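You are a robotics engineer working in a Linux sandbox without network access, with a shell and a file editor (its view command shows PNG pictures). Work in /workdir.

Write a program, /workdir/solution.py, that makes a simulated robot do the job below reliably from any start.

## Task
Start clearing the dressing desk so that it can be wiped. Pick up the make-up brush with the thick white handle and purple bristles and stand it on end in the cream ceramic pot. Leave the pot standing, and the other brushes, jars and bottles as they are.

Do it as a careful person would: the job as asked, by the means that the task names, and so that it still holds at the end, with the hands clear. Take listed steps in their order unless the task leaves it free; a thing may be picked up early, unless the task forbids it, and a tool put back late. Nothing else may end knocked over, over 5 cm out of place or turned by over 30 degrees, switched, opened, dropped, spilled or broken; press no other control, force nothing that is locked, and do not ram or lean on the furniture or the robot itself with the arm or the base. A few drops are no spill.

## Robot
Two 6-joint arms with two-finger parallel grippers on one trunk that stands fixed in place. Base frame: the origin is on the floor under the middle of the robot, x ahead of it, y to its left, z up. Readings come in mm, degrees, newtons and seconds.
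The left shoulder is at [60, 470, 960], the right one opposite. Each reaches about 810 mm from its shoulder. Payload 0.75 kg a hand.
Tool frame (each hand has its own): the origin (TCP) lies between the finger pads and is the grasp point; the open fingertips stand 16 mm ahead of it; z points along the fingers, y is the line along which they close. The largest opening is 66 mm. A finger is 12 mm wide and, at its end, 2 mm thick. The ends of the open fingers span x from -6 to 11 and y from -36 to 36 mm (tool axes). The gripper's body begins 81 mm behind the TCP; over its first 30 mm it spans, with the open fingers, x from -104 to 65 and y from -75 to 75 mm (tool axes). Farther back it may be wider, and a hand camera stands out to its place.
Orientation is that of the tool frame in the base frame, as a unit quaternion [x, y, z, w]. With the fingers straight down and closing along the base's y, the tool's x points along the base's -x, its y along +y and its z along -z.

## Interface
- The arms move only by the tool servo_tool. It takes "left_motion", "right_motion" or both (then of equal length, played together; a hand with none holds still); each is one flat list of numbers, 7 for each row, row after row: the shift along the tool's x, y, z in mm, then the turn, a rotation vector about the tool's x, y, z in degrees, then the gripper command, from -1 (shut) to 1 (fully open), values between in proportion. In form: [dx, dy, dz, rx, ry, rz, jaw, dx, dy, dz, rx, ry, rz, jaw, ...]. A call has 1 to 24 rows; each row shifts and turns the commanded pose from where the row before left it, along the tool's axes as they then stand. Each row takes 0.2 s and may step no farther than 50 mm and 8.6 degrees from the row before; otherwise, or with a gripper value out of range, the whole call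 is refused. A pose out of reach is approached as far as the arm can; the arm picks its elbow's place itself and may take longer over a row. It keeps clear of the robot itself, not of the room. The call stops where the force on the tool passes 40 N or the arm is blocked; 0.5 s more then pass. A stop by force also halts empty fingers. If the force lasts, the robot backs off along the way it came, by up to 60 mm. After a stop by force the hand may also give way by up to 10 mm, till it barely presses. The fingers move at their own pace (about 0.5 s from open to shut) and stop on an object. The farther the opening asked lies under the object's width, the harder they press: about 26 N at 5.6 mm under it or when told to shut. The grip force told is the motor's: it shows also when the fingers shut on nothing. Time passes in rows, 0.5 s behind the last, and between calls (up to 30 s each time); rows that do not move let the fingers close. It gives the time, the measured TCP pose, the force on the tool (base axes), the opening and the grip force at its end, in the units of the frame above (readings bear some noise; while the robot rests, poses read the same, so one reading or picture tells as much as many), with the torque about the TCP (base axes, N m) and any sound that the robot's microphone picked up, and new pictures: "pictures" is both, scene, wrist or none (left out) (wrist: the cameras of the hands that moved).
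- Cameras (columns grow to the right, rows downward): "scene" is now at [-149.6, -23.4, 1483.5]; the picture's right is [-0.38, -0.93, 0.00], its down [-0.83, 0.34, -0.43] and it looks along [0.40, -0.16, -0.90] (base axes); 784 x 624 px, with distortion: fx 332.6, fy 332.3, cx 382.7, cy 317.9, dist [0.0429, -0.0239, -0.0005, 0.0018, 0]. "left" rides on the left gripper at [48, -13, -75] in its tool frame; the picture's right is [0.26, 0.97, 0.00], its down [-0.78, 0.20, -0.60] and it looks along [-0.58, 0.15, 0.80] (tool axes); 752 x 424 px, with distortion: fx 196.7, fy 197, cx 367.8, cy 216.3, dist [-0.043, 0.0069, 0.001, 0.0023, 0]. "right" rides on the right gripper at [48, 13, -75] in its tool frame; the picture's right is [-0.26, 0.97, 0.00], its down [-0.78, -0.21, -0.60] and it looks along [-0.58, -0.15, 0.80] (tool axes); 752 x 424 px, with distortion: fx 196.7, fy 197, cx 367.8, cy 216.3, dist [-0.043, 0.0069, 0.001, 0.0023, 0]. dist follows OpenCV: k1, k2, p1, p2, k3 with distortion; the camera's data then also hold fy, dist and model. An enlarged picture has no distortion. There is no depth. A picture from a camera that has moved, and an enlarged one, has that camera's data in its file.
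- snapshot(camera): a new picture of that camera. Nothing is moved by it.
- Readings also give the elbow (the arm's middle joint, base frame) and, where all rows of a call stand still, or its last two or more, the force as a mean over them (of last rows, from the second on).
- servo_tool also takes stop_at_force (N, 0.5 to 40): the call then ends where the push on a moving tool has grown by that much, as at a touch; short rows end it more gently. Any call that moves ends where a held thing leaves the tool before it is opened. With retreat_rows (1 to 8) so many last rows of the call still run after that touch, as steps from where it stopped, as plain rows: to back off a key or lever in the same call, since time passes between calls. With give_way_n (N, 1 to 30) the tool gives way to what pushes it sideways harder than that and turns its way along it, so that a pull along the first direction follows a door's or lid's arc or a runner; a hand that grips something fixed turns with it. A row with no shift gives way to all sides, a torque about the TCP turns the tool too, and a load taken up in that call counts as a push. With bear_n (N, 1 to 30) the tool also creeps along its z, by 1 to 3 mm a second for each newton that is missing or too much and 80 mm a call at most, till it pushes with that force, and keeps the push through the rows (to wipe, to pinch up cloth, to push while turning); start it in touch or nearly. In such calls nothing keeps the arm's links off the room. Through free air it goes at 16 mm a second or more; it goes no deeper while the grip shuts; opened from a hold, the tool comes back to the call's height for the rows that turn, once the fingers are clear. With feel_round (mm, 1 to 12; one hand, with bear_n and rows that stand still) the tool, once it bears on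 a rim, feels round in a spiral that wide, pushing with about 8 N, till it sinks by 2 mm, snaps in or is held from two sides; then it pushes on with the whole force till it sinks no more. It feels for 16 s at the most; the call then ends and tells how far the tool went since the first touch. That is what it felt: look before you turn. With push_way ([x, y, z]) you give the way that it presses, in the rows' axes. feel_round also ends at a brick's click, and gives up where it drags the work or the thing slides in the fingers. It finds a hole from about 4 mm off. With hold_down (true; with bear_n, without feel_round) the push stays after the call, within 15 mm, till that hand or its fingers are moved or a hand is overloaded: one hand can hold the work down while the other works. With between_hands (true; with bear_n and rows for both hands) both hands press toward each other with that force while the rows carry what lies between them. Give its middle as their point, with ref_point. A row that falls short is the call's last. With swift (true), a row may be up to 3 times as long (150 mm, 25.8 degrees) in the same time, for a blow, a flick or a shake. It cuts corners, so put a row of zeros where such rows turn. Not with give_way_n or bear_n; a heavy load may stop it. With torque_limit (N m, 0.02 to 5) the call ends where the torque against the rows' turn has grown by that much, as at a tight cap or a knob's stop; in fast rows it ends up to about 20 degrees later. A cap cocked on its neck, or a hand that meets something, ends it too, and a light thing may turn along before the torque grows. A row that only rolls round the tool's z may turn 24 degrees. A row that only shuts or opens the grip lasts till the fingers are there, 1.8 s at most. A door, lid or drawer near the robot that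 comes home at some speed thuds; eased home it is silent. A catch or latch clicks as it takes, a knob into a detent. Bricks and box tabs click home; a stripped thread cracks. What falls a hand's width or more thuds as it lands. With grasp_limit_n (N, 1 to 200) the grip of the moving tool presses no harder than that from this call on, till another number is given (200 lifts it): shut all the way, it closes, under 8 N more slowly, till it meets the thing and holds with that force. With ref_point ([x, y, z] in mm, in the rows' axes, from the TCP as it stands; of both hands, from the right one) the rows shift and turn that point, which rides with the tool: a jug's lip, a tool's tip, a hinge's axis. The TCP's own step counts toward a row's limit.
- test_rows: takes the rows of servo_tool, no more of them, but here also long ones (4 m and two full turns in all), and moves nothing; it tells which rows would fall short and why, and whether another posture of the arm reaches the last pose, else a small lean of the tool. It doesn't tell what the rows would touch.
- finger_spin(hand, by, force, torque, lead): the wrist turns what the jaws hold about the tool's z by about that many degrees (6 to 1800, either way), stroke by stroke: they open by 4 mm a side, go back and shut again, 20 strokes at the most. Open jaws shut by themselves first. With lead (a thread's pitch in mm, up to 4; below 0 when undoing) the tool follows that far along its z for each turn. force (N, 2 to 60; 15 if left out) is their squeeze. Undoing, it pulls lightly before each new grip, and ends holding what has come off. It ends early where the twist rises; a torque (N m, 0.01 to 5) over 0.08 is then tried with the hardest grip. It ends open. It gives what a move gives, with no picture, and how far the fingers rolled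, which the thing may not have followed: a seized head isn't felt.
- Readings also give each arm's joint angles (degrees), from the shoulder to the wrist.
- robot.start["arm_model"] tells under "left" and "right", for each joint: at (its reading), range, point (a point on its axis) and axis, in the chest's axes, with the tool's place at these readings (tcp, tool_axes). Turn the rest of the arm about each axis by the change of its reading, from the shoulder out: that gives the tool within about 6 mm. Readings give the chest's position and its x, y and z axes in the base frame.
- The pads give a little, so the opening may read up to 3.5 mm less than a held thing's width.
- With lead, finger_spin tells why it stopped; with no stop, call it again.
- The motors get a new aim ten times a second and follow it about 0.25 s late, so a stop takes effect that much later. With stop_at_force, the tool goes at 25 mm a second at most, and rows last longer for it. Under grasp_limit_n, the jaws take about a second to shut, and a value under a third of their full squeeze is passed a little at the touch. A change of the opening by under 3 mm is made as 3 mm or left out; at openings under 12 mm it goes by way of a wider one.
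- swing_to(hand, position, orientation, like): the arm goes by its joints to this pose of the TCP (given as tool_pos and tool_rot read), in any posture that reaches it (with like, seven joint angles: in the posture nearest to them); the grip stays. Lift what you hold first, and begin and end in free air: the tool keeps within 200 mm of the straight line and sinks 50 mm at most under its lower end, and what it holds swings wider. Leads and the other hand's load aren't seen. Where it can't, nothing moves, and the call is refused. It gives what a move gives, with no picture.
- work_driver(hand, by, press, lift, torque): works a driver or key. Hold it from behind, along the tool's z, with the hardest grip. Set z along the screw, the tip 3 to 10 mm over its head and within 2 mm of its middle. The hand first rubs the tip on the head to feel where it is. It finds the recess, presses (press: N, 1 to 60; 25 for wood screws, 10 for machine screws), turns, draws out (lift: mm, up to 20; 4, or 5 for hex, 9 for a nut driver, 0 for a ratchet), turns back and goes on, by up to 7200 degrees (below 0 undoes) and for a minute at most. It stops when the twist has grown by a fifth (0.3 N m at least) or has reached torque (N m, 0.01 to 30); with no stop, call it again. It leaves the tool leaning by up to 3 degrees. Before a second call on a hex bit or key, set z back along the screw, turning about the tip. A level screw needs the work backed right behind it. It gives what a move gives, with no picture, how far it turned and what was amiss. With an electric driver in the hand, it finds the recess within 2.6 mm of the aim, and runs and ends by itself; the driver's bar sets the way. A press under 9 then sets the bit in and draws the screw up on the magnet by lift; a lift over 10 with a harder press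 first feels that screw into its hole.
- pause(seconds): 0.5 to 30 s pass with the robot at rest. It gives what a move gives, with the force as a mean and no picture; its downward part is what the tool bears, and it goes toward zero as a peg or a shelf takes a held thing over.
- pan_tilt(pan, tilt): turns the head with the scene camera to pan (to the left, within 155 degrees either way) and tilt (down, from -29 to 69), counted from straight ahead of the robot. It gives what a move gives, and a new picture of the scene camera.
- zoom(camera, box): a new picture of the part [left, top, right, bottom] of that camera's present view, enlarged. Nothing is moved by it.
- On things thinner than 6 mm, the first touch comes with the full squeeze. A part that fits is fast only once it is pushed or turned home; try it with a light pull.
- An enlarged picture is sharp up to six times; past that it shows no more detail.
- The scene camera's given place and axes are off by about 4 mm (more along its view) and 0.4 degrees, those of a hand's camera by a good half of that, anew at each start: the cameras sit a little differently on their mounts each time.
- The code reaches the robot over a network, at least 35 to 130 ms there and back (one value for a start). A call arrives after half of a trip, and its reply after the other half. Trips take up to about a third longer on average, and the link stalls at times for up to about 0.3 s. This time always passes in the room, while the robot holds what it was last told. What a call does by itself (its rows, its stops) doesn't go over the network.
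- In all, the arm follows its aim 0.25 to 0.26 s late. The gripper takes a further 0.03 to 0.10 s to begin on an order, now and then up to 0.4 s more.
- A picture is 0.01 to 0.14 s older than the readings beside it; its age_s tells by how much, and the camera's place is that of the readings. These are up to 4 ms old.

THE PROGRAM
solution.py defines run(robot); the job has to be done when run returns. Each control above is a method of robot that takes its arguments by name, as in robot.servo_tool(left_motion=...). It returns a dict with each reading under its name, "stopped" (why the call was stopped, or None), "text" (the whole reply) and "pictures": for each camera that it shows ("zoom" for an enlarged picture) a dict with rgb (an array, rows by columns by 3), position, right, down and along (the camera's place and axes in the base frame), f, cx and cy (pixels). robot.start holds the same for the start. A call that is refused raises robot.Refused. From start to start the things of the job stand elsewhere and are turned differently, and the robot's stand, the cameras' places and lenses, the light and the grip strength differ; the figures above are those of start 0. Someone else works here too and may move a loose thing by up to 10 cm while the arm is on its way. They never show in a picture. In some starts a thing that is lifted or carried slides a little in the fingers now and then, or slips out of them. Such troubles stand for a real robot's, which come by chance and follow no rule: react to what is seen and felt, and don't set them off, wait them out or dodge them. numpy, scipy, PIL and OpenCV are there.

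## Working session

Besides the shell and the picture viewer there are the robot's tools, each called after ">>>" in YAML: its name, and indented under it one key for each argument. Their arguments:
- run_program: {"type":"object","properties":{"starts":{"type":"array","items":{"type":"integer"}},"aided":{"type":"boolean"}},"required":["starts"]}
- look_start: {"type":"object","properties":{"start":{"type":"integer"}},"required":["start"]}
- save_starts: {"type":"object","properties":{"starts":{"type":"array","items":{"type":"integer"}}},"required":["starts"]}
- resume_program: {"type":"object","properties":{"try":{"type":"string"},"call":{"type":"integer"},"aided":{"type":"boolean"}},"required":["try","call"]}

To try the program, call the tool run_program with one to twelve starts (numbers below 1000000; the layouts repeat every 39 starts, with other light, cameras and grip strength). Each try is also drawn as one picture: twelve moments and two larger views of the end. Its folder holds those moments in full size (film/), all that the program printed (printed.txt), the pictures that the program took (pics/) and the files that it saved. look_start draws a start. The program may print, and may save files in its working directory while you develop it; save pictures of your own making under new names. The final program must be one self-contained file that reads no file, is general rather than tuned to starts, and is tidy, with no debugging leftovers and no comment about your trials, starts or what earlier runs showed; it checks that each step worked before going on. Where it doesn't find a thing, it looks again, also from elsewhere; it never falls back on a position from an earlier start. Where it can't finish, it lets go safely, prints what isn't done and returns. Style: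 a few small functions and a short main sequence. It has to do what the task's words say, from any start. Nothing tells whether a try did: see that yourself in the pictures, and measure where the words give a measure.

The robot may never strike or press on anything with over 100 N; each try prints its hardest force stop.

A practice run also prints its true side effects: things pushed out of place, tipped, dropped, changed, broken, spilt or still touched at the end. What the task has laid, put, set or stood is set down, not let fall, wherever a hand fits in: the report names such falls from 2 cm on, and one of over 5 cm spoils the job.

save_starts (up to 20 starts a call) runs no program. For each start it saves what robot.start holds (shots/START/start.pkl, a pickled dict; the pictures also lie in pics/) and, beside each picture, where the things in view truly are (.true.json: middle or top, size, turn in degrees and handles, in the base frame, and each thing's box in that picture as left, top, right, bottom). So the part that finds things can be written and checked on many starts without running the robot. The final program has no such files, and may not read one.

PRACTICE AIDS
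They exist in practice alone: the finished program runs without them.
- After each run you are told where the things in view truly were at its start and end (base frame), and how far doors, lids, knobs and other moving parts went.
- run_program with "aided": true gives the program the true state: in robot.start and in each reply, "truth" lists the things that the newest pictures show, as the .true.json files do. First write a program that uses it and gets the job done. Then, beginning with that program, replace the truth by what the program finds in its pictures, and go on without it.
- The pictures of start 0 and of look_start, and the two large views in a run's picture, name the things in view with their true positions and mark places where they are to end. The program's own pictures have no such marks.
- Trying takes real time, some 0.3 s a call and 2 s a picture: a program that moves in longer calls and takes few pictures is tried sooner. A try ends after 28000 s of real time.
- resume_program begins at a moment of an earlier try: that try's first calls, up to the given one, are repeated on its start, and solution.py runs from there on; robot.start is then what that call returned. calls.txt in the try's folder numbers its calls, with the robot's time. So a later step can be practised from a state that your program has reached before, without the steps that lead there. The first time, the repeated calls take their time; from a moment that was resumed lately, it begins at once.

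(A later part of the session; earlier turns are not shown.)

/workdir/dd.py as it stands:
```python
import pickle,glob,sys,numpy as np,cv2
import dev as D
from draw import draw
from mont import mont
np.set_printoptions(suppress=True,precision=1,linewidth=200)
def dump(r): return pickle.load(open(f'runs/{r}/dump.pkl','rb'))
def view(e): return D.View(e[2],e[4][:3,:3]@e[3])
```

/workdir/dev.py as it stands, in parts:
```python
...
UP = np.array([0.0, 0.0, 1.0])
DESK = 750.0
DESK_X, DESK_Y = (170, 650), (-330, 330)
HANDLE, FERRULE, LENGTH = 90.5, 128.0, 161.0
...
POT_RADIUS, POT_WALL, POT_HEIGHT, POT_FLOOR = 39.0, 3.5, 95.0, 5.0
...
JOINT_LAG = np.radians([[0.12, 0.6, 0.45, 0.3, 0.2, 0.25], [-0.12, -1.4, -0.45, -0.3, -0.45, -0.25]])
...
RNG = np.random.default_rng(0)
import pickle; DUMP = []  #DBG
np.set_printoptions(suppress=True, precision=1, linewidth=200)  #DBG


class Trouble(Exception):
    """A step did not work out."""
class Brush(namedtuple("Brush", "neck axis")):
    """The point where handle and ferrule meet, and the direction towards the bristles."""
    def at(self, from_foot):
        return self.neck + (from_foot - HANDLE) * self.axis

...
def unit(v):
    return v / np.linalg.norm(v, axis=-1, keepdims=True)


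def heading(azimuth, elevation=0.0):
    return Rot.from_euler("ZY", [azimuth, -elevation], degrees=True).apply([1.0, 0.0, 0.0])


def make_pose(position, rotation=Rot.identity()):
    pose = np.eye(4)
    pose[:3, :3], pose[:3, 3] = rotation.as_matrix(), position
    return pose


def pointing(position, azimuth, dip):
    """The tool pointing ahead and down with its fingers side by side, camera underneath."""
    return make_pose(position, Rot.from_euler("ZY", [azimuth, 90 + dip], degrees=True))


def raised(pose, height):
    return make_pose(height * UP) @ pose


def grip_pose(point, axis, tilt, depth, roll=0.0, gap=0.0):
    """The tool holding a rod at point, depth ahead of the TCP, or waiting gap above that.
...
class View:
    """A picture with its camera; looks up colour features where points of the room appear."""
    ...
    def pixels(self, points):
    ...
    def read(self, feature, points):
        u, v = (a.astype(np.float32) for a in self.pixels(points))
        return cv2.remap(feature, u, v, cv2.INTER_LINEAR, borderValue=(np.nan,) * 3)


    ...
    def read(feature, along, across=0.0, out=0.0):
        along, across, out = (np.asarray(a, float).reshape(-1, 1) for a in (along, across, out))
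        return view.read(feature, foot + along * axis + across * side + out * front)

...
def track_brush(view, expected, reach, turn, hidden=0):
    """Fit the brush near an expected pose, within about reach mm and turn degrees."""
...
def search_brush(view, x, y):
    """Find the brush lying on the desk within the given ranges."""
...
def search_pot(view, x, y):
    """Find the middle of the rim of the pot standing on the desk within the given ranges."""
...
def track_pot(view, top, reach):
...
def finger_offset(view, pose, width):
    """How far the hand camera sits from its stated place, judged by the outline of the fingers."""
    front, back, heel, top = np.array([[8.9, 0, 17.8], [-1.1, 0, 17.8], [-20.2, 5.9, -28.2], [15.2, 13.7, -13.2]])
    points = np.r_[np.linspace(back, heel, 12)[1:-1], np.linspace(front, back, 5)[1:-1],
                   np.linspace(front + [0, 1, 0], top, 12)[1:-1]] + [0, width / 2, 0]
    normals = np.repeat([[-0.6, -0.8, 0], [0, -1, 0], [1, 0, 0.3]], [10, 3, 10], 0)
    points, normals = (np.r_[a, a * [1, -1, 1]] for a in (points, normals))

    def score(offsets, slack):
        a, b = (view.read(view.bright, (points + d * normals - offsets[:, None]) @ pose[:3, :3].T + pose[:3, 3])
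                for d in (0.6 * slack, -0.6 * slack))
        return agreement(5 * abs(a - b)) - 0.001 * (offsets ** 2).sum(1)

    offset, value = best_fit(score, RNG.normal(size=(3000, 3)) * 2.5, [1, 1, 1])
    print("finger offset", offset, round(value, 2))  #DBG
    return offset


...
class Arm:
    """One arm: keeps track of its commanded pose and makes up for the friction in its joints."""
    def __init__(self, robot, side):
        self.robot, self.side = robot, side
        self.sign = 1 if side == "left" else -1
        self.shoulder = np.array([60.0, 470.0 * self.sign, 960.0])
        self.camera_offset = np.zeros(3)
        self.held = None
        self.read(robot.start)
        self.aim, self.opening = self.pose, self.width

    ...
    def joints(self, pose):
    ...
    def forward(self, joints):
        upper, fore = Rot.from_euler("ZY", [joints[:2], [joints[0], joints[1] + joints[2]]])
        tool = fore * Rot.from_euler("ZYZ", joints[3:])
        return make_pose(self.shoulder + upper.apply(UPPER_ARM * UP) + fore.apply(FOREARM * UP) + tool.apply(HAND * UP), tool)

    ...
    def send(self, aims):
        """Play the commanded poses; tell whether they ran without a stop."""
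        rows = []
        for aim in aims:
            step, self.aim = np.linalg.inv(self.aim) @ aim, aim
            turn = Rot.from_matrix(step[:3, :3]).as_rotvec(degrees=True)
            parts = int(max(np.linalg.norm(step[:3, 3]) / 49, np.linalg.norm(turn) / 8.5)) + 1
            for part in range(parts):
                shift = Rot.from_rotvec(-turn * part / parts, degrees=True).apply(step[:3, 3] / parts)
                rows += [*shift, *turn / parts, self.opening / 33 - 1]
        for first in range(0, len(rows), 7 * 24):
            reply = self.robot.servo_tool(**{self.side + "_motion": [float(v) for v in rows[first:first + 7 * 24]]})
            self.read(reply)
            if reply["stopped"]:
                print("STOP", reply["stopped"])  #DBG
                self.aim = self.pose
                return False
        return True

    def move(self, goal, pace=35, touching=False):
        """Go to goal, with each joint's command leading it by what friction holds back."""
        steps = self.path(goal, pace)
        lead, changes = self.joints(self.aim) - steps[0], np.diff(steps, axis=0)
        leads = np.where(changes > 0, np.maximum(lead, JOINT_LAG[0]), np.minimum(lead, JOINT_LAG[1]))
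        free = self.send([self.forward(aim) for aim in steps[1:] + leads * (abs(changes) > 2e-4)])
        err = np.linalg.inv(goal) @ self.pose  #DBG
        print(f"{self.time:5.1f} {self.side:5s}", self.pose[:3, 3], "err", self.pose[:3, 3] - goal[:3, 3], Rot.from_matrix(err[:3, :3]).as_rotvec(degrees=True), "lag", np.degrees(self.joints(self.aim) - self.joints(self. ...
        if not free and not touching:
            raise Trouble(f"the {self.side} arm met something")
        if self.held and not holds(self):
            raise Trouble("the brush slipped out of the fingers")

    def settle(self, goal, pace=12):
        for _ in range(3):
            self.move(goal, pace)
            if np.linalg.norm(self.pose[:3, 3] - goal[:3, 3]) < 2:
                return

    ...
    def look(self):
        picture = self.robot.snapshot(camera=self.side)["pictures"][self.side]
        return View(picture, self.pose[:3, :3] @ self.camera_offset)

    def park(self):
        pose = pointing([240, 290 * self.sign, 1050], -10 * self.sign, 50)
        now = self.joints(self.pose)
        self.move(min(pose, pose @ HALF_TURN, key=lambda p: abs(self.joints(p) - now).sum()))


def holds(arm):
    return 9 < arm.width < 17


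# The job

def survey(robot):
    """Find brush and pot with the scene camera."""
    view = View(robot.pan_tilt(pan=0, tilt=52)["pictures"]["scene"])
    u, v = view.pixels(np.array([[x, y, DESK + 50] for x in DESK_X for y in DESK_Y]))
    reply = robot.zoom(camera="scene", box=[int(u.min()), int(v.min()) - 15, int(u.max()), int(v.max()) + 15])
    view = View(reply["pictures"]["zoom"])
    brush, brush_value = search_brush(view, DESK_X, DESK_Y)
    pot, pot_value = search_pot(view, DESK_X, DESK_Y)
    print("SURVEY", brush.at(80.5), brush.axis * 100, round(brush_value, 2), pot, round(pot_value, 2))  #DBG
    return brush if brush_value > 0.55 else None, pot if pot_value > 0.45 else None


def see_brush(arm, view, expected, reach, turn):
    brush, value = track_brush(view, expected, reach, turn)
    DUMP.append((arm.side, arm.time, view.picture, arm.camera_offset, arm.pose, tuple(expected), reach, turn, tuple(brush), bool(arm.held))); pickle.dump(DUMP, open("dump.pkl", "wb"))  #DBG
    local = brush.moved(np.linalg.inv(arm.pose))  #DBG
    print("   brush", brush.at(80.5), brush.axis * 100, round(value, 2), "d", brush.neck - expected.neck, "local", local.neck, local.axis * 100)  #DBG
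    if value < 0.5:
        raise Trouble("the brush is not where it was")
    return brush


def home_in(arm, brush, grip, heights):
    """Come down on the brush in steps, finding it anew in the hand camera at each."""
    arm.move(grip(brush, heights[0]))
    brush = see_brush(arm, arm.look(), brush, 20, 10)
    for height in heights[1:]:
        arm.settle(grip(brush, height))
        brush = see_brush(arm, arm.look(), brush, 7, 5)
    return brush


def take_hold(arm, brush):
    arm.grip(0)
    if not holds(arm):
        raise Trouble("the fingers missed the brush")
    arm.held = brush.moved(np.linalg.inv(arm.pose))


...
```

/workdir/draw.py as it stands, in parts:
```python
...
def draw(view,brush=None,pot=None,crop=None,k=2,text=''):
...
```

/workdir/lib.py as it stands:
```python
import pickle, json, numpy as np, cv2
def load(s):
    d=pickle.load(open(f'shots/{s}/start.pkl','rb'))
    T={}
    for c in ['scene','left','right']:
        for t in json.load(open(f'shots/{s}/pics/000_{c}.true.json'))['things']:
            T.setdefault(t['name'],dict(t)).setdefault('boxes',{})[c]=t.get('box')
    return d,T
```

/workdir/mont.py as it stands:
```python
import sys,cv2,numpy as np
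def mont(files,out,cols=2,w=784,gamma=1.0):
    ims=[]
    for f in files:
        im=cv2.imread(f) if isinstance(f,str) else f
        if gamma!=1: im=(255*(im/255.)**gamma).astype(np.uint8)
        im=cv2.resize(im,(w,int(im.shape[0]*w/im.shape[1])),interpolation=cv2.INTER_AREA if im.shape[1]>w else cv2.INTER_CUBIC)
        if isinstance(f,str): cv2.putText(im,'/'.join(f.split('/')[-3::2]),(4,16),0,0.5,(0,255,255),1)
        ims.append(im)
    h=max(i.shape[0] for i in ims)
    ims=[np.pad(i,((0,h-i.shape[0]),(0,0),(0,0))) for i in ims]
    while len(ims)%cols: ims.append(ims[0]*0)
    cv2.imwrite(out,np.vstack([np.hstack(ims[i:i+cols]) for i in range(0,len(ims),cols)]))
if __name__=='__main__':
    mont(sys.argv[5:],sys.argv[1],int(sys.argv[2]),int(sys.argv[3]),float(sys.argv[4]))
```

View /workdir/runs/007_start12/film.png

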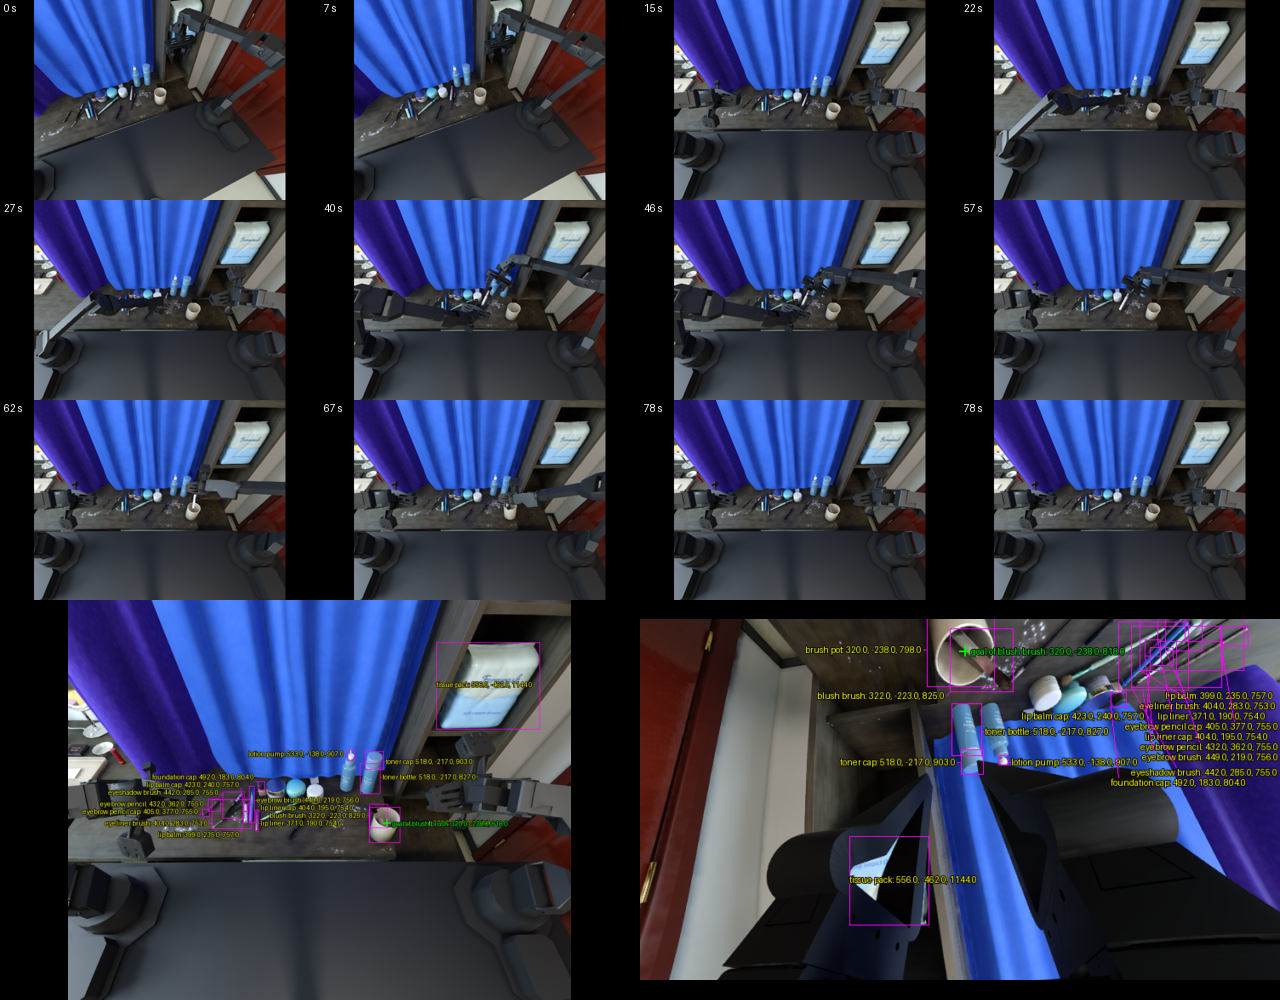

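```bash
cd /workdir && cat runs/007_start12/printed.txt | cut -c1-200; cat runs/007_start12/calls.txt | cut -c1-120 | head -80; cat vis0.py
```

```text
  1.8 left  [ 240.6  598.7 1061.9] err [ 0.6 -2.1  1.9] [-0.7 -0.7  0.3] lag [0.39, -0.46, 0.07, -0.04, 0.74, 0.36] w 66.0 F [5.6, 6.3, 4.7]
 10.2 left  [ 240.8  289.7 1047.8] err [ 0.8 -0.3 -2.2] [1.  0.5 0.8] lag [0.64, -0.11, 0.18, -1.01, -0.91, 1.25] w 66.0 F [0.5, 0.5, 7.2]
finger offset [ 2.2 -3.8 -1.3] 0.36
 12.0 right [ 241.4 -344.3 1063.5] err [ 1.4 -0.2  3.5] [-0.4 -1.1  0.4] lag [0.2, -0.84, 0.57, -0.03, 0.02, 0.01] w 66.0 F [6.7, 4.9, 7.5]
 13.6 right [ 240.5 -289.9 1050.8] err [0.5 0.1 0.8] [ 0.1 -0.3 -0.1] lag [0.07, -0.04, 0.62, 0.05, -0.55, 0.08] w 66.0 F [1.4, 0.1, 6.1]
finger offset [ 1.2 -1.1  1.1] 0.78
SURVEY [486.5 -68.6 756.7] [ 94.9 -31.4   0. ] 0.94 [ 329.6 -235.2  845. ] 0.56
 18.2 left  [389.8  33.6 974.1] err [ 0.9  3.1 -9.8] [ 1.1 -0.6  0.8] lag [0.56, -0.12, -1.0, -1.59, 0.09, 1.15] w 23.3 F [-8.5, 14.1, -2.8]
 19.8 left  [429.5 -50.2 853.7] err [  0.6  -0.7 -10.2] [ 0.5 -0.8  0.6] lag [-0.18, -0.95, 0.24, -1.21, -0.3, 0.37] w 23.3 F [-10.4, 20.9, 0.3]
   brush [477.2 -76.1 753.3] [ 94.9 -31.5   1.3] 0.85 d [-9.4 -7.5 -3.3] local [  0.3  10.6 118.5] [85.3 -0.4 52.2]
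 21.8 left  [422.5 -52.8 787.3] err [  3.3   4.1 -12.4] [ 1.2 -0.3  0.6] lag [-0.42, -0.96, 1.12, -0.49, -0.79, -0.16] w 23.3 F [2.5, -3.6, 5.5]
 22.8 left  [416.7 -51.7 780.4] err [ -2.5   5.2 -19.3] [ 1.2 -0.8  1.4] lag [-0.28, -3.02, 0.66, -1.4, -0.58, 0.37] w 23.3 F [11.1, -20.1, -6.8]
 23.8 left  [419.7 -55.1 798. ] err [ 0.5  1.8 -1.7] [ 0.4 -0.4  0.1] lag [0.01, -3.21, -0.29, -1.14, -0.24, 0.01] w 23.3 F [1.5, -4.6, -7.0]
   brush [479.9 -72.3 753.5] [ 95.1 -30.9   1.4] 0.83 d [2.7 4.  0.2] local [36.6 -2.3 76.7] [84.6 -0.5 53.3]
 25.4 left  [425.3 -48.  763.8] err [  3.3   5.5 -10.1] [ 1.1 -0.1  1. ] lag [-0.17, -0.45, 0.47, -0.82, -0.51, -0.27] w 23.1 F [-1.8, -0.8, 7.9]
 26.2 left  [425.2 -48.2 763.8] err [  3.2   5.3 -10.1] [ 1.  -0.2  0.1] lag [-0.49, -2.44, 0.52, -1.72, -0.52, 0.4] w 22.9 F [3.6, -3.3, -2.1]
 27.0 left  [422.7 -49.7 764. ] err [ 0.7  3.8 -9.9] [ 0.4 -0.9  0. ] lag [-0.81, -3.36, 0.66, -1.19, -0.49, 0.03] w 23.1 F [3.6, -3.2, -6.5]
   brush [481.9 -71.3 753.4] [ 95.2 -30.5  -0.3] 0.74 d [ 2.   1.  -0.3] local [55.8  2.6 48.2] [84.2  0.  54. ]
 28.2 left  [422.5 -57.8 763.4] err [-1.5 -5.   3.7] [0.1 1.1 1.3] lag [-0.16, 0.39, 0.3, -1.18, -0.91, -0.12] w 22.4 F [-13.0, 20.1, 15.6]
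 30.4 left  [424.9 -58.6 763.2] grip 0 12.1 23.5
 31.6 left  [424.1 -54.8 763.3] err [ -0.8   3.8 -14.9] [ 0.9 -1.   0.6] lag [-0.09, -2.98, 1.13, -1.24, -0.09, 0.29] w 12.0 F [9.9, -22.3, -6.2]
 33.2 left  [401.  -38.4 799.2] err [ 0.7  8.8 -9.2] [ 0.9 -0.9 -0.2] lag [-0.55, -3.04, -0.38, -1.39, 0.52, 0.4] w 12.0 F [4.8, -9.2, -8.3]
 35.8 left  [296.8 -23.1 903.6] err [-2.4  0.8  2. ] [-0.2  0.6  0.8] lag [-0.18, -2.62, -0.25, -0.88, -0.65, 0.22] w 12.0 F [3.7, -16.9, -5.3]
 37.9 right [ 327.5 -109.9 1049.5] err [ 1.   0.1 -5.5] [ 0.6 -0.1 -0.1] lag [-0.22, 0.09, -0.88, 0.91, 0.5, -0.8] w 50.0 F [-6.2, -13.4, -6.2]
 40.5 right [346.4 -84.1 984.6] err [ 1.1  1.5 -1.7] [-0.1 -0.2 -0.3] lag [-0.31, 0.29, 0.62, 0.94, -0.11, -0.53] w 50.0 F [2.3, 2.6, 6.4]
   brush [348.5 -59.1 918.9] [ 61.3 -53.   58.5] 0.82 d [ -2.9 -13.3   6.1] local [-28.  -10.   56.1] [-38.8  -4.3 -92.1]
 42.1 right [336.7 -80.9 969.5] err [ 1.  -1.2 -3.2] [ 0.7 -0.1 -0.1] lag [0.22, -1.82, 0.76, 0.03, -0.76, 0.3] w 50.0 F [12.7, 13.8, 1.4]
 42.9 right [335.9 -80.2 972.8] err [ 0.2 -0.5  0.1] [ 0.1 -0.4  0.3] lag [0.08, -1.73, 0.69, 0.87, -0.67, -0.48] w 50.0 F [12.7, 13.2, 1.7]
   brush [350.  -62.8 916.2] [ 52.1 -50.6  68.8] 0.83 d [ 0.5 -3.4 -1.7] local [-17.6  -2.9  51.7] [-60.9   3.2 -79.3]
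 44.1 right [351.7 -79.  955.1] err [ 3.  -0.1 -0.5] [ 0.1 -0.5  0. ] lag [0.19, 0.28, -0.07, 0.39, -0.68, -0.13] w 50.0 F [-8.2, -12.7, -1.8]
 44.9 right [350.3 -77.6 954.6] err [ 1.6  1.3 -1. ] [ 0.  -0.3 -0.2] lag [0.13, -1.8, 0.83, 0.75, -0.62, -0.37] w 50.0 F [11.1, 13.2, 1.6]
 45.7 right [347.2 -79.5 952.5] err [-1.5 -0.6 -3.1] [ 0.5  0.2 -0. ] lag [-0.2, -2.01, 0.65, 0.68, 0.06, -0.37] w 50.0 F [9.9, 15.3, -1.2]
   brush [349.6 -64.5 918.9] [ 49.  -49.8  71.5] 0.86 d [-0.6 -1.6  3. ] local [-1.7  1.9 29.1] [-67.4  -0.1 -73.9]
 46.9 right [366.3 -82.8 942.5] err [ 2.  -1.3 -2.9] [ 0.4 -0.5 -0.2] lag [-0.14, 0.23, -0.4, 0.4, -0.44, 0.08] w 50.0 F [-10.7, -11.6, -1.2]
 47.6 right [364.7 -81.9 942.4] err [ 0.4 -0.4 -3. ] [0.4 0.1 0.1] lag [0.18, -1.79, 0.55, 0.43, -0.16, -0.34] w 50.0 F [7.4, 9.9, -1.5]
 48.5 right [365.  -81.5 942.9] err [ 0.7 -0.  -2.5] [ 0.2 -0.  -0.2] lag [0.21, -2.1, 0.55, 0.51, -0.3, -0.11] w 50.0 F [11.8, 13.8, -0.2]
   brush [348.5 -64.7 921.6] [ 50.9 -48.7  71. ] 0.82 d [-0.9 -0.   2.6] local [16.4  1.3 14.3] [-72.    1.  -69.4]
 50.9 right [365.  -82.8 942.7] grip 0 14.4 23.5
 53.1 left  [297.5 -20.8 899.9] grip 40 40.0 0.0
 54.7 left  [256.4   5.1 921.4] err [  2.9   5.6 -13.9] [ 1.2 -0.7  0.7] lag [-0.46, -2.59, -0.43, -1.61, 0.14, 1.22] w 40.0 F [3.2, -14.7, -6.0]
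 57.1 left  [ 234.2  291.7 1048.3] err [-5.8  1.7 -1.7] [-1.   0.3  0.3] lag [1.6, -1.16, -0.81, -1.92, 0.17, 2.09] w 40.0 F [2.5, -9.1, 3.7]
   brush [342.7 -66.2 927.9] [ 63.6 -46.3  61.7] 0.83 d [-4.6 -1.3  5.4] local [20.1  1.7  8. ] [-82.    3.8 -57.1]
 58.9 right [365.9 -84.5 999.6] err [ 0.9 -1.7 -3.1] [ 0.9 -0.1 -0.1] lag [0.1, -1.88, -0.16, 0.3, -0.51, 0.29] w 14.4 F [0.2, -0.4, -8.9]
 60.7 right [ 368.3 -236.4  995.1] err [-0.7  0.4  5.7] [-0.6 -0.6  0.5] lag [-0.32, -1.09, 0.49, -0.13, -0.61, -0.06] w 14.3 F [7.7, 12.8, 0.9]
   brush [ 353.7 -236.1  967. ] [28.6 -6.8 95.6] 0.82 d [-0.8 -3.3  0. ] local [20.5 -1.6  7.6] [-81.3  -3.  -58.1]
   pot [ 325.5 -234.   839.8] 0.38 foot [ 5.2  3.4 50.3]
 62.2 right [ 365.7 -238.7  963.1] err [ 1.5 -0.2 -1.4] [-0.2 -0.2  0. ] lag [0.35, 0.47, 0.24, 0.16, 0.06, -0.1] w 14.3 F [1.5, 1.0, 7.3]
 63.0 right [ 363.9 -238.3  963.5] err [-0.3  0.2 -1. ] [-0.1 -0.2 -0.3] lag [0.21, -1.43, -0.74, 0.8, 0.46, -0.6] w 14.3 F [1.2, -1.3, -9.1]
   brush [ 347.4 -237.6  935.8] [42.4 -7.9 90.2] 0.83 d [-0.4  0.6 -0.2] local [21.  -1.1  7.5] [-88.8  -4.5 -45.8]
   pot [ 320.9 -219.6  833.5] 0.47 foot [ -7.7 -11.6  29.7]
 64.9 right [ 373.5 -228.2  908.1] err [ 1.6 -1.1 -0.5] [ 0.1 -0.2 -0.2] lag [0.1, 0.5, 0.35, 0.24, -0.27, 0.1] w 14.3 F [-0.7, 2.7, 7.0]
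   pot [ 324.  -209.   833.6] 0.48 foot [ -1.1 -12.2 -25.8]
 66.5 right [ 377.5 -217.4  869.5] err [ 2.5 -0.9  0.8] [ 0.4 -0.3 -0.3] lag [0.34, 0.42, -0.1, -0.17, -0.85, 0.7] w 14.3 F [-6.0, -10.6, 5.7]
 67.3 right [ 376.4 -214.6  869.7] err [1.4 1.9 1. ] [-0.2 -0.3  0.3] lag [0.26, -1.56, 0.77, 0.68, -0.92, 0.17] w 14.3 F [10.0, 10.1, -5.3]
 68.1 right [ 375.  -215.6  870. ] err [0.  0.9 1.3] [-0.4  0.   0.3] lag [-0.09, -1.32, 0.76, 0.57, -0.67, -0.35] w 14.3 F [6.5, 12.2, -2.5]
 69.8 right [ 383.  -213.9  855.9] err [ 8.   2.6 14.2] [-1.4 -2.1 -0. ] lag [0.33, 2.15, 0.97, 1.89, -0.6, -0.24] w 14.4 F [4.8, -0.1, 20.3]
 72.1 right [ 383.4 -215.2  855.9] grip 30 30.2 0.1
 74.2 right [ 340.4 -216.   911.3] err [ 1.1 -3.3  1.1] [ 0.6 -0.4 -0.3] lag [0.26, -1.22, -0.17, 0.68, -0.38, -0.07] w 30.2 F [1.7, 1.2, -8.3]
 75.4 right [ 338.2 -215.6  970.4] err [-2.2  0.4 -0.9] [ 0.2 -0.   0.2] lag [-0.59, -1.45, -0.6, 0.84, -0.14, -1.01] w 30.2 F [2.2, 0.6, -9.4]
 77.0 right [ 237.7 -291.3 1050.4] err [-2.3 -1.3  0.4] [-0.3 -0.  -0.1] lag [-0.35, -0.79, 0.14, 0.8, -0.05, -1.01] w 30.2 F [5.4, 9.0, 4.2]
SURVEY [448.4 259.  756.7] [98.  19.7  0. ] 0.67 [ 320.6 -230.7  845. ] 0.51
1 1.8 s servo_tool
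2 7.2 s servo_tool
3 10.2 s servo_tool
4 10.3 s snapshot
5 12.0 s servo_tool
6 13.6 s servo_tool
7 13.7 s snapshot
8 15.1 s pan_tilt
9 15.2 s zoom
10 18.2 s servo_tool
11 19.8 s servo_tool
12 19.9 s snapshot
13 21.8 s servo_tool
14 22.8 s servo_tool
15 23.8 s servo_tool
16 23.9 s snapshot
17 25.4 s servo_tool
18 26.2 s servo_tool
19 27.0 s servo_tool
20 27.1 s snapshot
21 28.2 s servo_tool
22 29.0 s servo_tool
23 30.4 s servo_tool
24 31.6 s servo_tool
25 33.2 s servo_tool
26 35.8 s servo_tool
27 35.9 s snapshot
28 37.9 s servo_tool
29 40.5 s servo_tool
30 40.6 s snapshot
31 42.1 s servo_tool
32 42.9 s servo_tool
33 43.0 s snapshot
34 44.1 s servo_tool
35 44.9 s servo_tool
36 45.7 s servo_tool
37 45.8 s snapshot
38 46.9 s servo_tool
39 47.6 s servo_tool
40 48.5 s servo_tool
41 48.5 s snapshot
42 49.5 s servo_tool
43 50.9 s servo_tool
44 51.7 s servo_tool
45 53.1 s servo_tool
46 54.7 s servo_tool
47 57.1 s servo_tool
48 57.2 s snapshot
49 58.9 s servo_tool
50 60.7 s servo_tool
51 60.8 s snapshot
52 62.2 s servo_tool
53 63.0 s servo_tool
54 63.0 s snapshot
55 64.9 s servo_tool
56 64.9 s snapshot
57 66.5 s servo_tool
58 67.3 s servo_tool
59 68.1 s servo_tool
60 68.2 s snapshot
61 69.8 s servo_tool
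62 69.9 s snapshot
63 70.8 s servo_tool
64 72.1 s servo_tool
65 74.2 s servo_tool
66 74.2 s snapshot
67 75.4 s servo_tool
68 77.0 s servo_tool
69 78.1 s pan_tilt
70 78.2 s zoom
from lib import *
from scipy.spatial.transform import Rotation as Rot
def project(cam,P):
    d=np.asarray(P,float)-cam['position']
    z=d@np.asarray(cam['along']); x=d@np.asarray(cam['right'])/z; y=d@np.asarray(cam['down'])/z
    k1,k2,p1,p2,k3=cam.get('dist',np.zeros(5)); r=x*x+y*y; g=1+r*(k1+r*(k2+r*k3))
    return np.stack([cam['cx']+cam['f']*(x*g+2*p1*x*y+p2*(r+2*x*x)),cam['cy']+cam.get('fy',cam['f'])*(y*g+2*p2*x*y+p1*(r+2*y*y))],-1)
def pic(path):
    cam=json.load(open(path.replace('.png','.json')))
    cam={k:(np.array(v,float) if isinstance(v,list) else v) for k,v in cam.items()}
    cam['rgb']=cv2.imread(path)[:,:,::-1].copy()
    return cam
```

```bash
cd /workdir && cat > t6.py <<'E'
from dd import *
ims=[]
for r in sorted(glob.glob('runs/00[67]*')):
    r=r[5:]
    try: E=dump(r)
    except: continue
    P=[e for e in E if e[0]=='pot']
    print(r,len(P))
    for e in P[:2]:
        v=view(e); ims.append(draw(v,pot=e[5],k=1,text=f'{r} {e[1]}'))
mont(ims,'pics/a.png',3,600)
E
python3 t6.py
```

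```text
007_start0 0
007_start12 3
007_start26 3
007_start3 0
007_start5 0
007_start7 3
007_start9 0
```

View /workdir/pics/a.png

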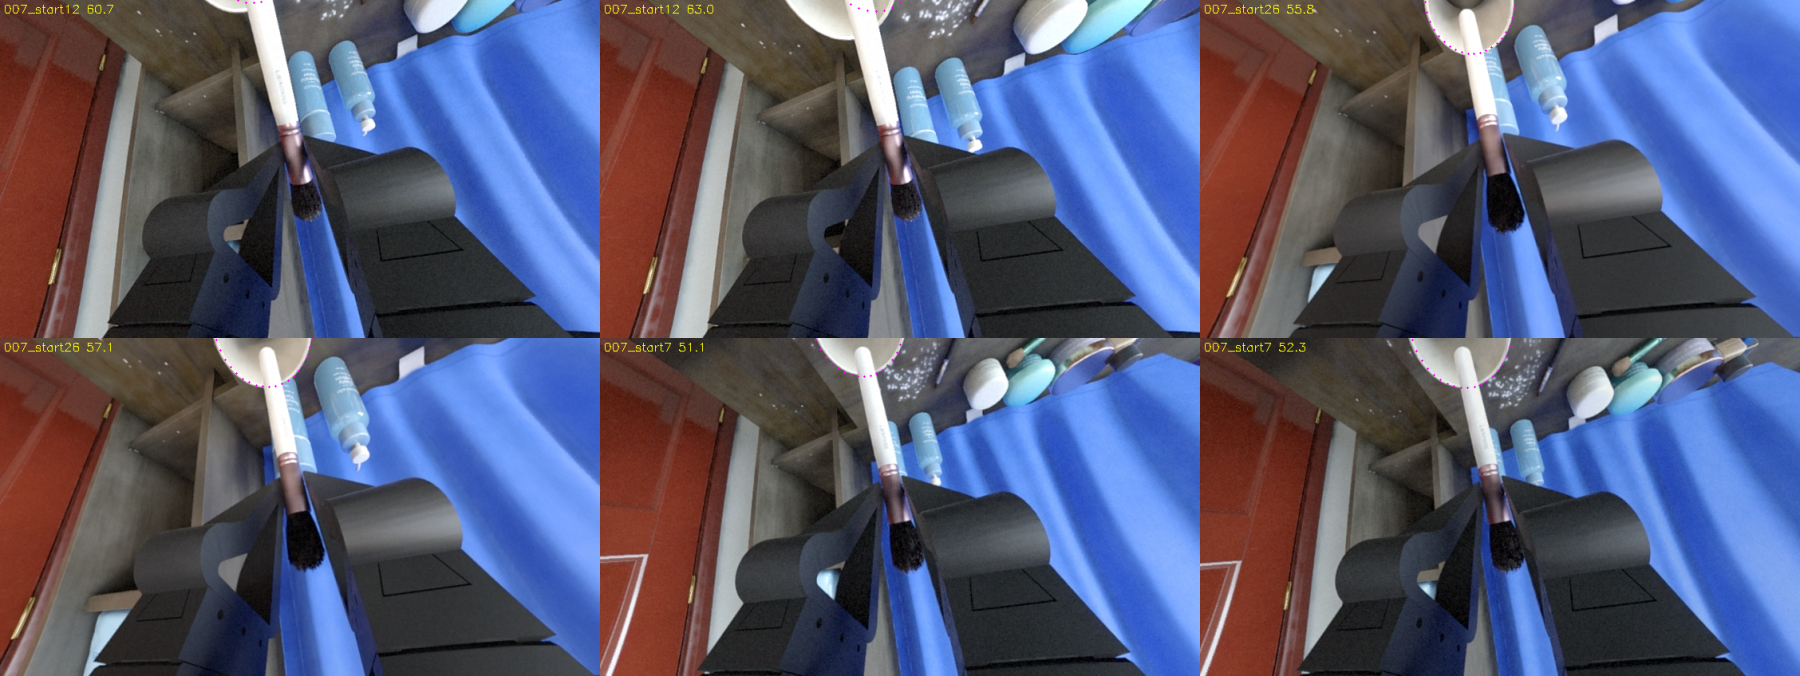

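```bash
cd /workdir && cp dev.py dev_007.py && python3 - <<'E'
import re
s=open('dev.py').read()
s=s.replace('''import pickle; DUMP = []  #DBG
''','''import pickle; DUMP = []  #DBG
def log(*a): print(*a, file=open("log.txt", "a"))  #DBG
def keep(*e): DUMP.append(e); pickle.dump(DUMP, open("dump.pkl", "wb"))  #DBG
''')
s=s.replace('    print("finger offset"','    log("finger offset"').replace('print("STOP", reply["stopped"])','print("STOP", self.side, self.time, reply["stopped"]); log("STOP", reply["stopped"])')
s=s.replace('print(f"{self.time','log(f"{self.time')
s=s.replace('self.opening / 33 - 1]','min(self.opening / 33 - 1, 1)]')
s=s.replace('''        self.held = None
        self.read(robot.start)''','''        self.held = None
        self.lag = JOINT_LAG.copy()
        self.read(robot.start)''')
s=s.replace('''        leads = np.where(changes > 0, np.maximum(lead, JOINT_LAG[0]), np.minimum(lead, JOINT_LAG[1]))
        free = self.send([self.forward(aim) for aim in steps[1:] + leads * (abs(changes) > 2e-4)])
''','''        leads = np.where(changes > 0, np.maximum(lead, self.lag[0]), np.minimum(lead, self.lag[1]))
        free = self.send([self.forward(aim) for aim in steps[1:] + leads * (abs(changes) > 2e-4)])
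        if free and not touching:
            self.learn_lag(steps[0], changes[-1])
''')
s=s.replace('''    def settle(self''','''    def learn_lag(self, start, last_change):
        """Note how far each joint that has just moved came to rest behind its command."""
        now = self.joints(self.pose)
        for lag, way in zip(self.lag, (1, -1)):
            moved = (way * (now - start) > 0.008) & (way * last_change > 0.002)
            lag += 0.5 * moved * np.clip(self.joints(self.aim) - now - lag, -0.03, 0.03)

    def settle(self''')
i=s.index('# The job')
s=s[:i]+'''# The job

def survey(robot):
    """Find brush and pot with the scene camera."""
    view = View(robot.pan_tilt(pan=0, tilt=52)["pictures"]["scene"])
    u, v = view.pixels(np.array([[x, y, DESK + 50] for x in DESK_X for y in DESK_Y]))
    reply = robot.zoom(camera="scene", box=[int(u.min()), int(v.min()) - 15, int(u.max()), int(v.max()) + 15])
    view = View(reply["pictures"]["zoom"])
    brush, brush_value = search_brush(view, DESK_X, DESK_Y)
    pot, pot_value = search_pot(view, DESK_X, DESK_Y)
    log("SURVEY", brush.at(80.5), brush.axis * 100, round(brush_value, 2), pot, round(pot_value, 2))  #DBG
    keep("survey", reply["time"], view.picture, tuple(brush), pot)  #DBG
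    return brush if brush_value > 0.77 else None, pot if pot_value > 0.4 else None


def see_brush(arm, view, expected, reach, turn, hidden=0):
    brush, value = track_brush(view, expected, reach, turn, hidden)
    keep(arm.side, arm.time, view.picture, arm.camera_offset, arm.pose, tuple(expected), reach, turn, tuple(brush), bool(arm.held), hidden)  #DBG
    local = brush.moved(np.linalg.inv(arm.pose))  #DBG
    log("   brush", brush.at(80.5), brush.axis * 100, round(value, 2), "d", brush.neck - expected.neck, "local", local.neck, local.axis * 100)  #DBG
    if value < 0.66:
        raise Trouble("the brush is not where it was")
    return brush


def home_in(arm, brush, grip, heights, hidden=0):
    """Come down on the brush in steps, finding it anew in the hand camera at each."""
    axis = brush.axis
    arm.move(grip(brush, heights[0]))
    brush = see_brush(arm, arm.look(), brush, 22, 6, hidden)
    for height in heights[1:]:
        arm.settle(grip(brush, height))
        brush = see_brush(arm, arm.look(), Brush(brush.neck, axis), 7, 6, hidden)
    return brush


def take_hold(arm, brush):
    arm.grip(0)
    if not holds(arm):
        raise Trouble("the fingers missed the brush")
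    held = brush.moved(np.linalg.inv(arm.pose))
    arm.held = Brush(held.neck * [1, 0, 1], unit(held.axis * [1, 0, 1]))


def held_brush(arm, view):
    brush = see_brush(arm, view, arm.held.moved(arm.pose), 6, 5)
    arm.held = brush.moved(np.linalg.inv(arm.pose))
    return brush


def pick_up(arm, brush):
    def grip(seen, gap=0):
        return grip_pose(seen.at(28), unit(seen.axis * [1, 1, 0.5]), 33, 10.5, gap=gap)

    arm.opening = 23
    arm.move(make_pose([-40, 80 * arm.sign, 220]) @ grip(brush))
    brush = home_in(arm, brush, grip, (100, 40, 14))
    arm.move(grip(brush, -1), pace=5, touching=True)
    take_hold(arm, brush.moved(make_pose(arm.pose[:3, 3] - grip(brush)[:3, 3])))
    arm.move(raised(arm.pose, 15), pace=8)
    arm.move(make_pose(45 * UP - 25 * brush.axis) @ arm.pose, pace=15)


def hand_over(giver, taker, place):
    def grip(seen, gap=0):
        return grip_pose(seen.at(108), -seen.axis, 45, 7, -30, gap)

    direction = heading(-25, 20)
    giver.move(grip_pose(place - 80 * direction, direction, 33, 10.5), pace=15)
    brush = giver.held.moved(giver.pose)
    keep("giver", giver.time, giver.look().picture, giver.camera_offset, giver.pose, tuple(brush))  #DBG
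    taker.opening = 50
    taker.move(pointing(place + [-50, -50, 130], 10, 60))
    brush = home_in(taker, brush, grip, (75, 45, 22), hidden=45)
    taker.settle(grip(brush))
    take_hold(taker, see_brush(taker, taker.look(), brush, 5, 4, hidden=45))
    giver.held = None
    giver.grip(40)
    giver.move(giver.pose @ make_pose([0, 0, -60]), pace=15)
    giver.park()


def stand_in_pot(arm, pot):
    def upright(short, height):
        pose = pointing([0, 0, 0], -5, 53)
        return make_pose(pot + [-short, 0, height] - arm.held.moved(pose).at(0)) @ pose

    arm.move(raised(arm.pose, 60), pace=15)
    for short, height, reach in ((65, 40, 22), (30, 25, 7)):
        arm.move(upright(short, height))
        view = arm.look()
        held_brush(arm, view)
        expected = pot  #DBG
        pot, value = track_pot(view, pot, reach)
        log("   pot", pot, round(value, 2), "foot", arm.held.moved(arm.pose).at(0) - pot)  #DBG
        keep("pot", arm.time, view.picture, arm.camera_offset, arm.pose, pot, expected)  #DBG
        if value < 0.3:
            raise Trouble("the pot is not where it was")
    arm.settle(upright(7, 20))
    arm.look()  #DBG
    arm.move(upright(7, -60), pace=15)
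    arm.move(upright(7, POT_FLOOR - POT_HEIGHT - 2), pace=6, touching=True)
    arm.look()  #DBG
    arm.held = None
    arm.grip(30)
    arm.move(arm.pose @ make_pose([0, 0, -70]), pace=10)
    keep("after", arm.time, arm.look().picture, arm.camera_offset, arm.pose, pot)  #DBG
    arm.move(raised(arm.pose, 60))
    arm.park()


def run(robot):
    left, right = arms = Arm(robot, "left"), Arm(robot, "right")
    for arm in arms:
        arm.move(pointing([240, arm.pose[1, 3], 1060], -10 * arm.sign, 70))
        arm.park()
        arm.camera_offset = finger_offset(arm.look(), arm.pose, arm.width)
    try:
        brush, pot = survey(robot)
        if brush is None or pot is None:
            raise Trouble("not found")
        pick_up(left, brush)
        x, y, _ = brush.at(LENGTH / 2)
        hand_over(left, right, np.array([np.clip(x - 110, 330, 400), np.clip(y - 30, -60, -10), 925]))
        stand_in_pot(right, pot)
        survey(robot)
    except Trouble as trouble:
        print("TROUBLE", max(a.time for a in arms), trouble); log("TROUBLE", trouble)
        survey(robot)
        for arm in arms: arm.look()
'''
open('dev.py','w').write(s)
E
cp dev.py solution.py; python3 -c "import dev"
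```

```text
(no output)
```

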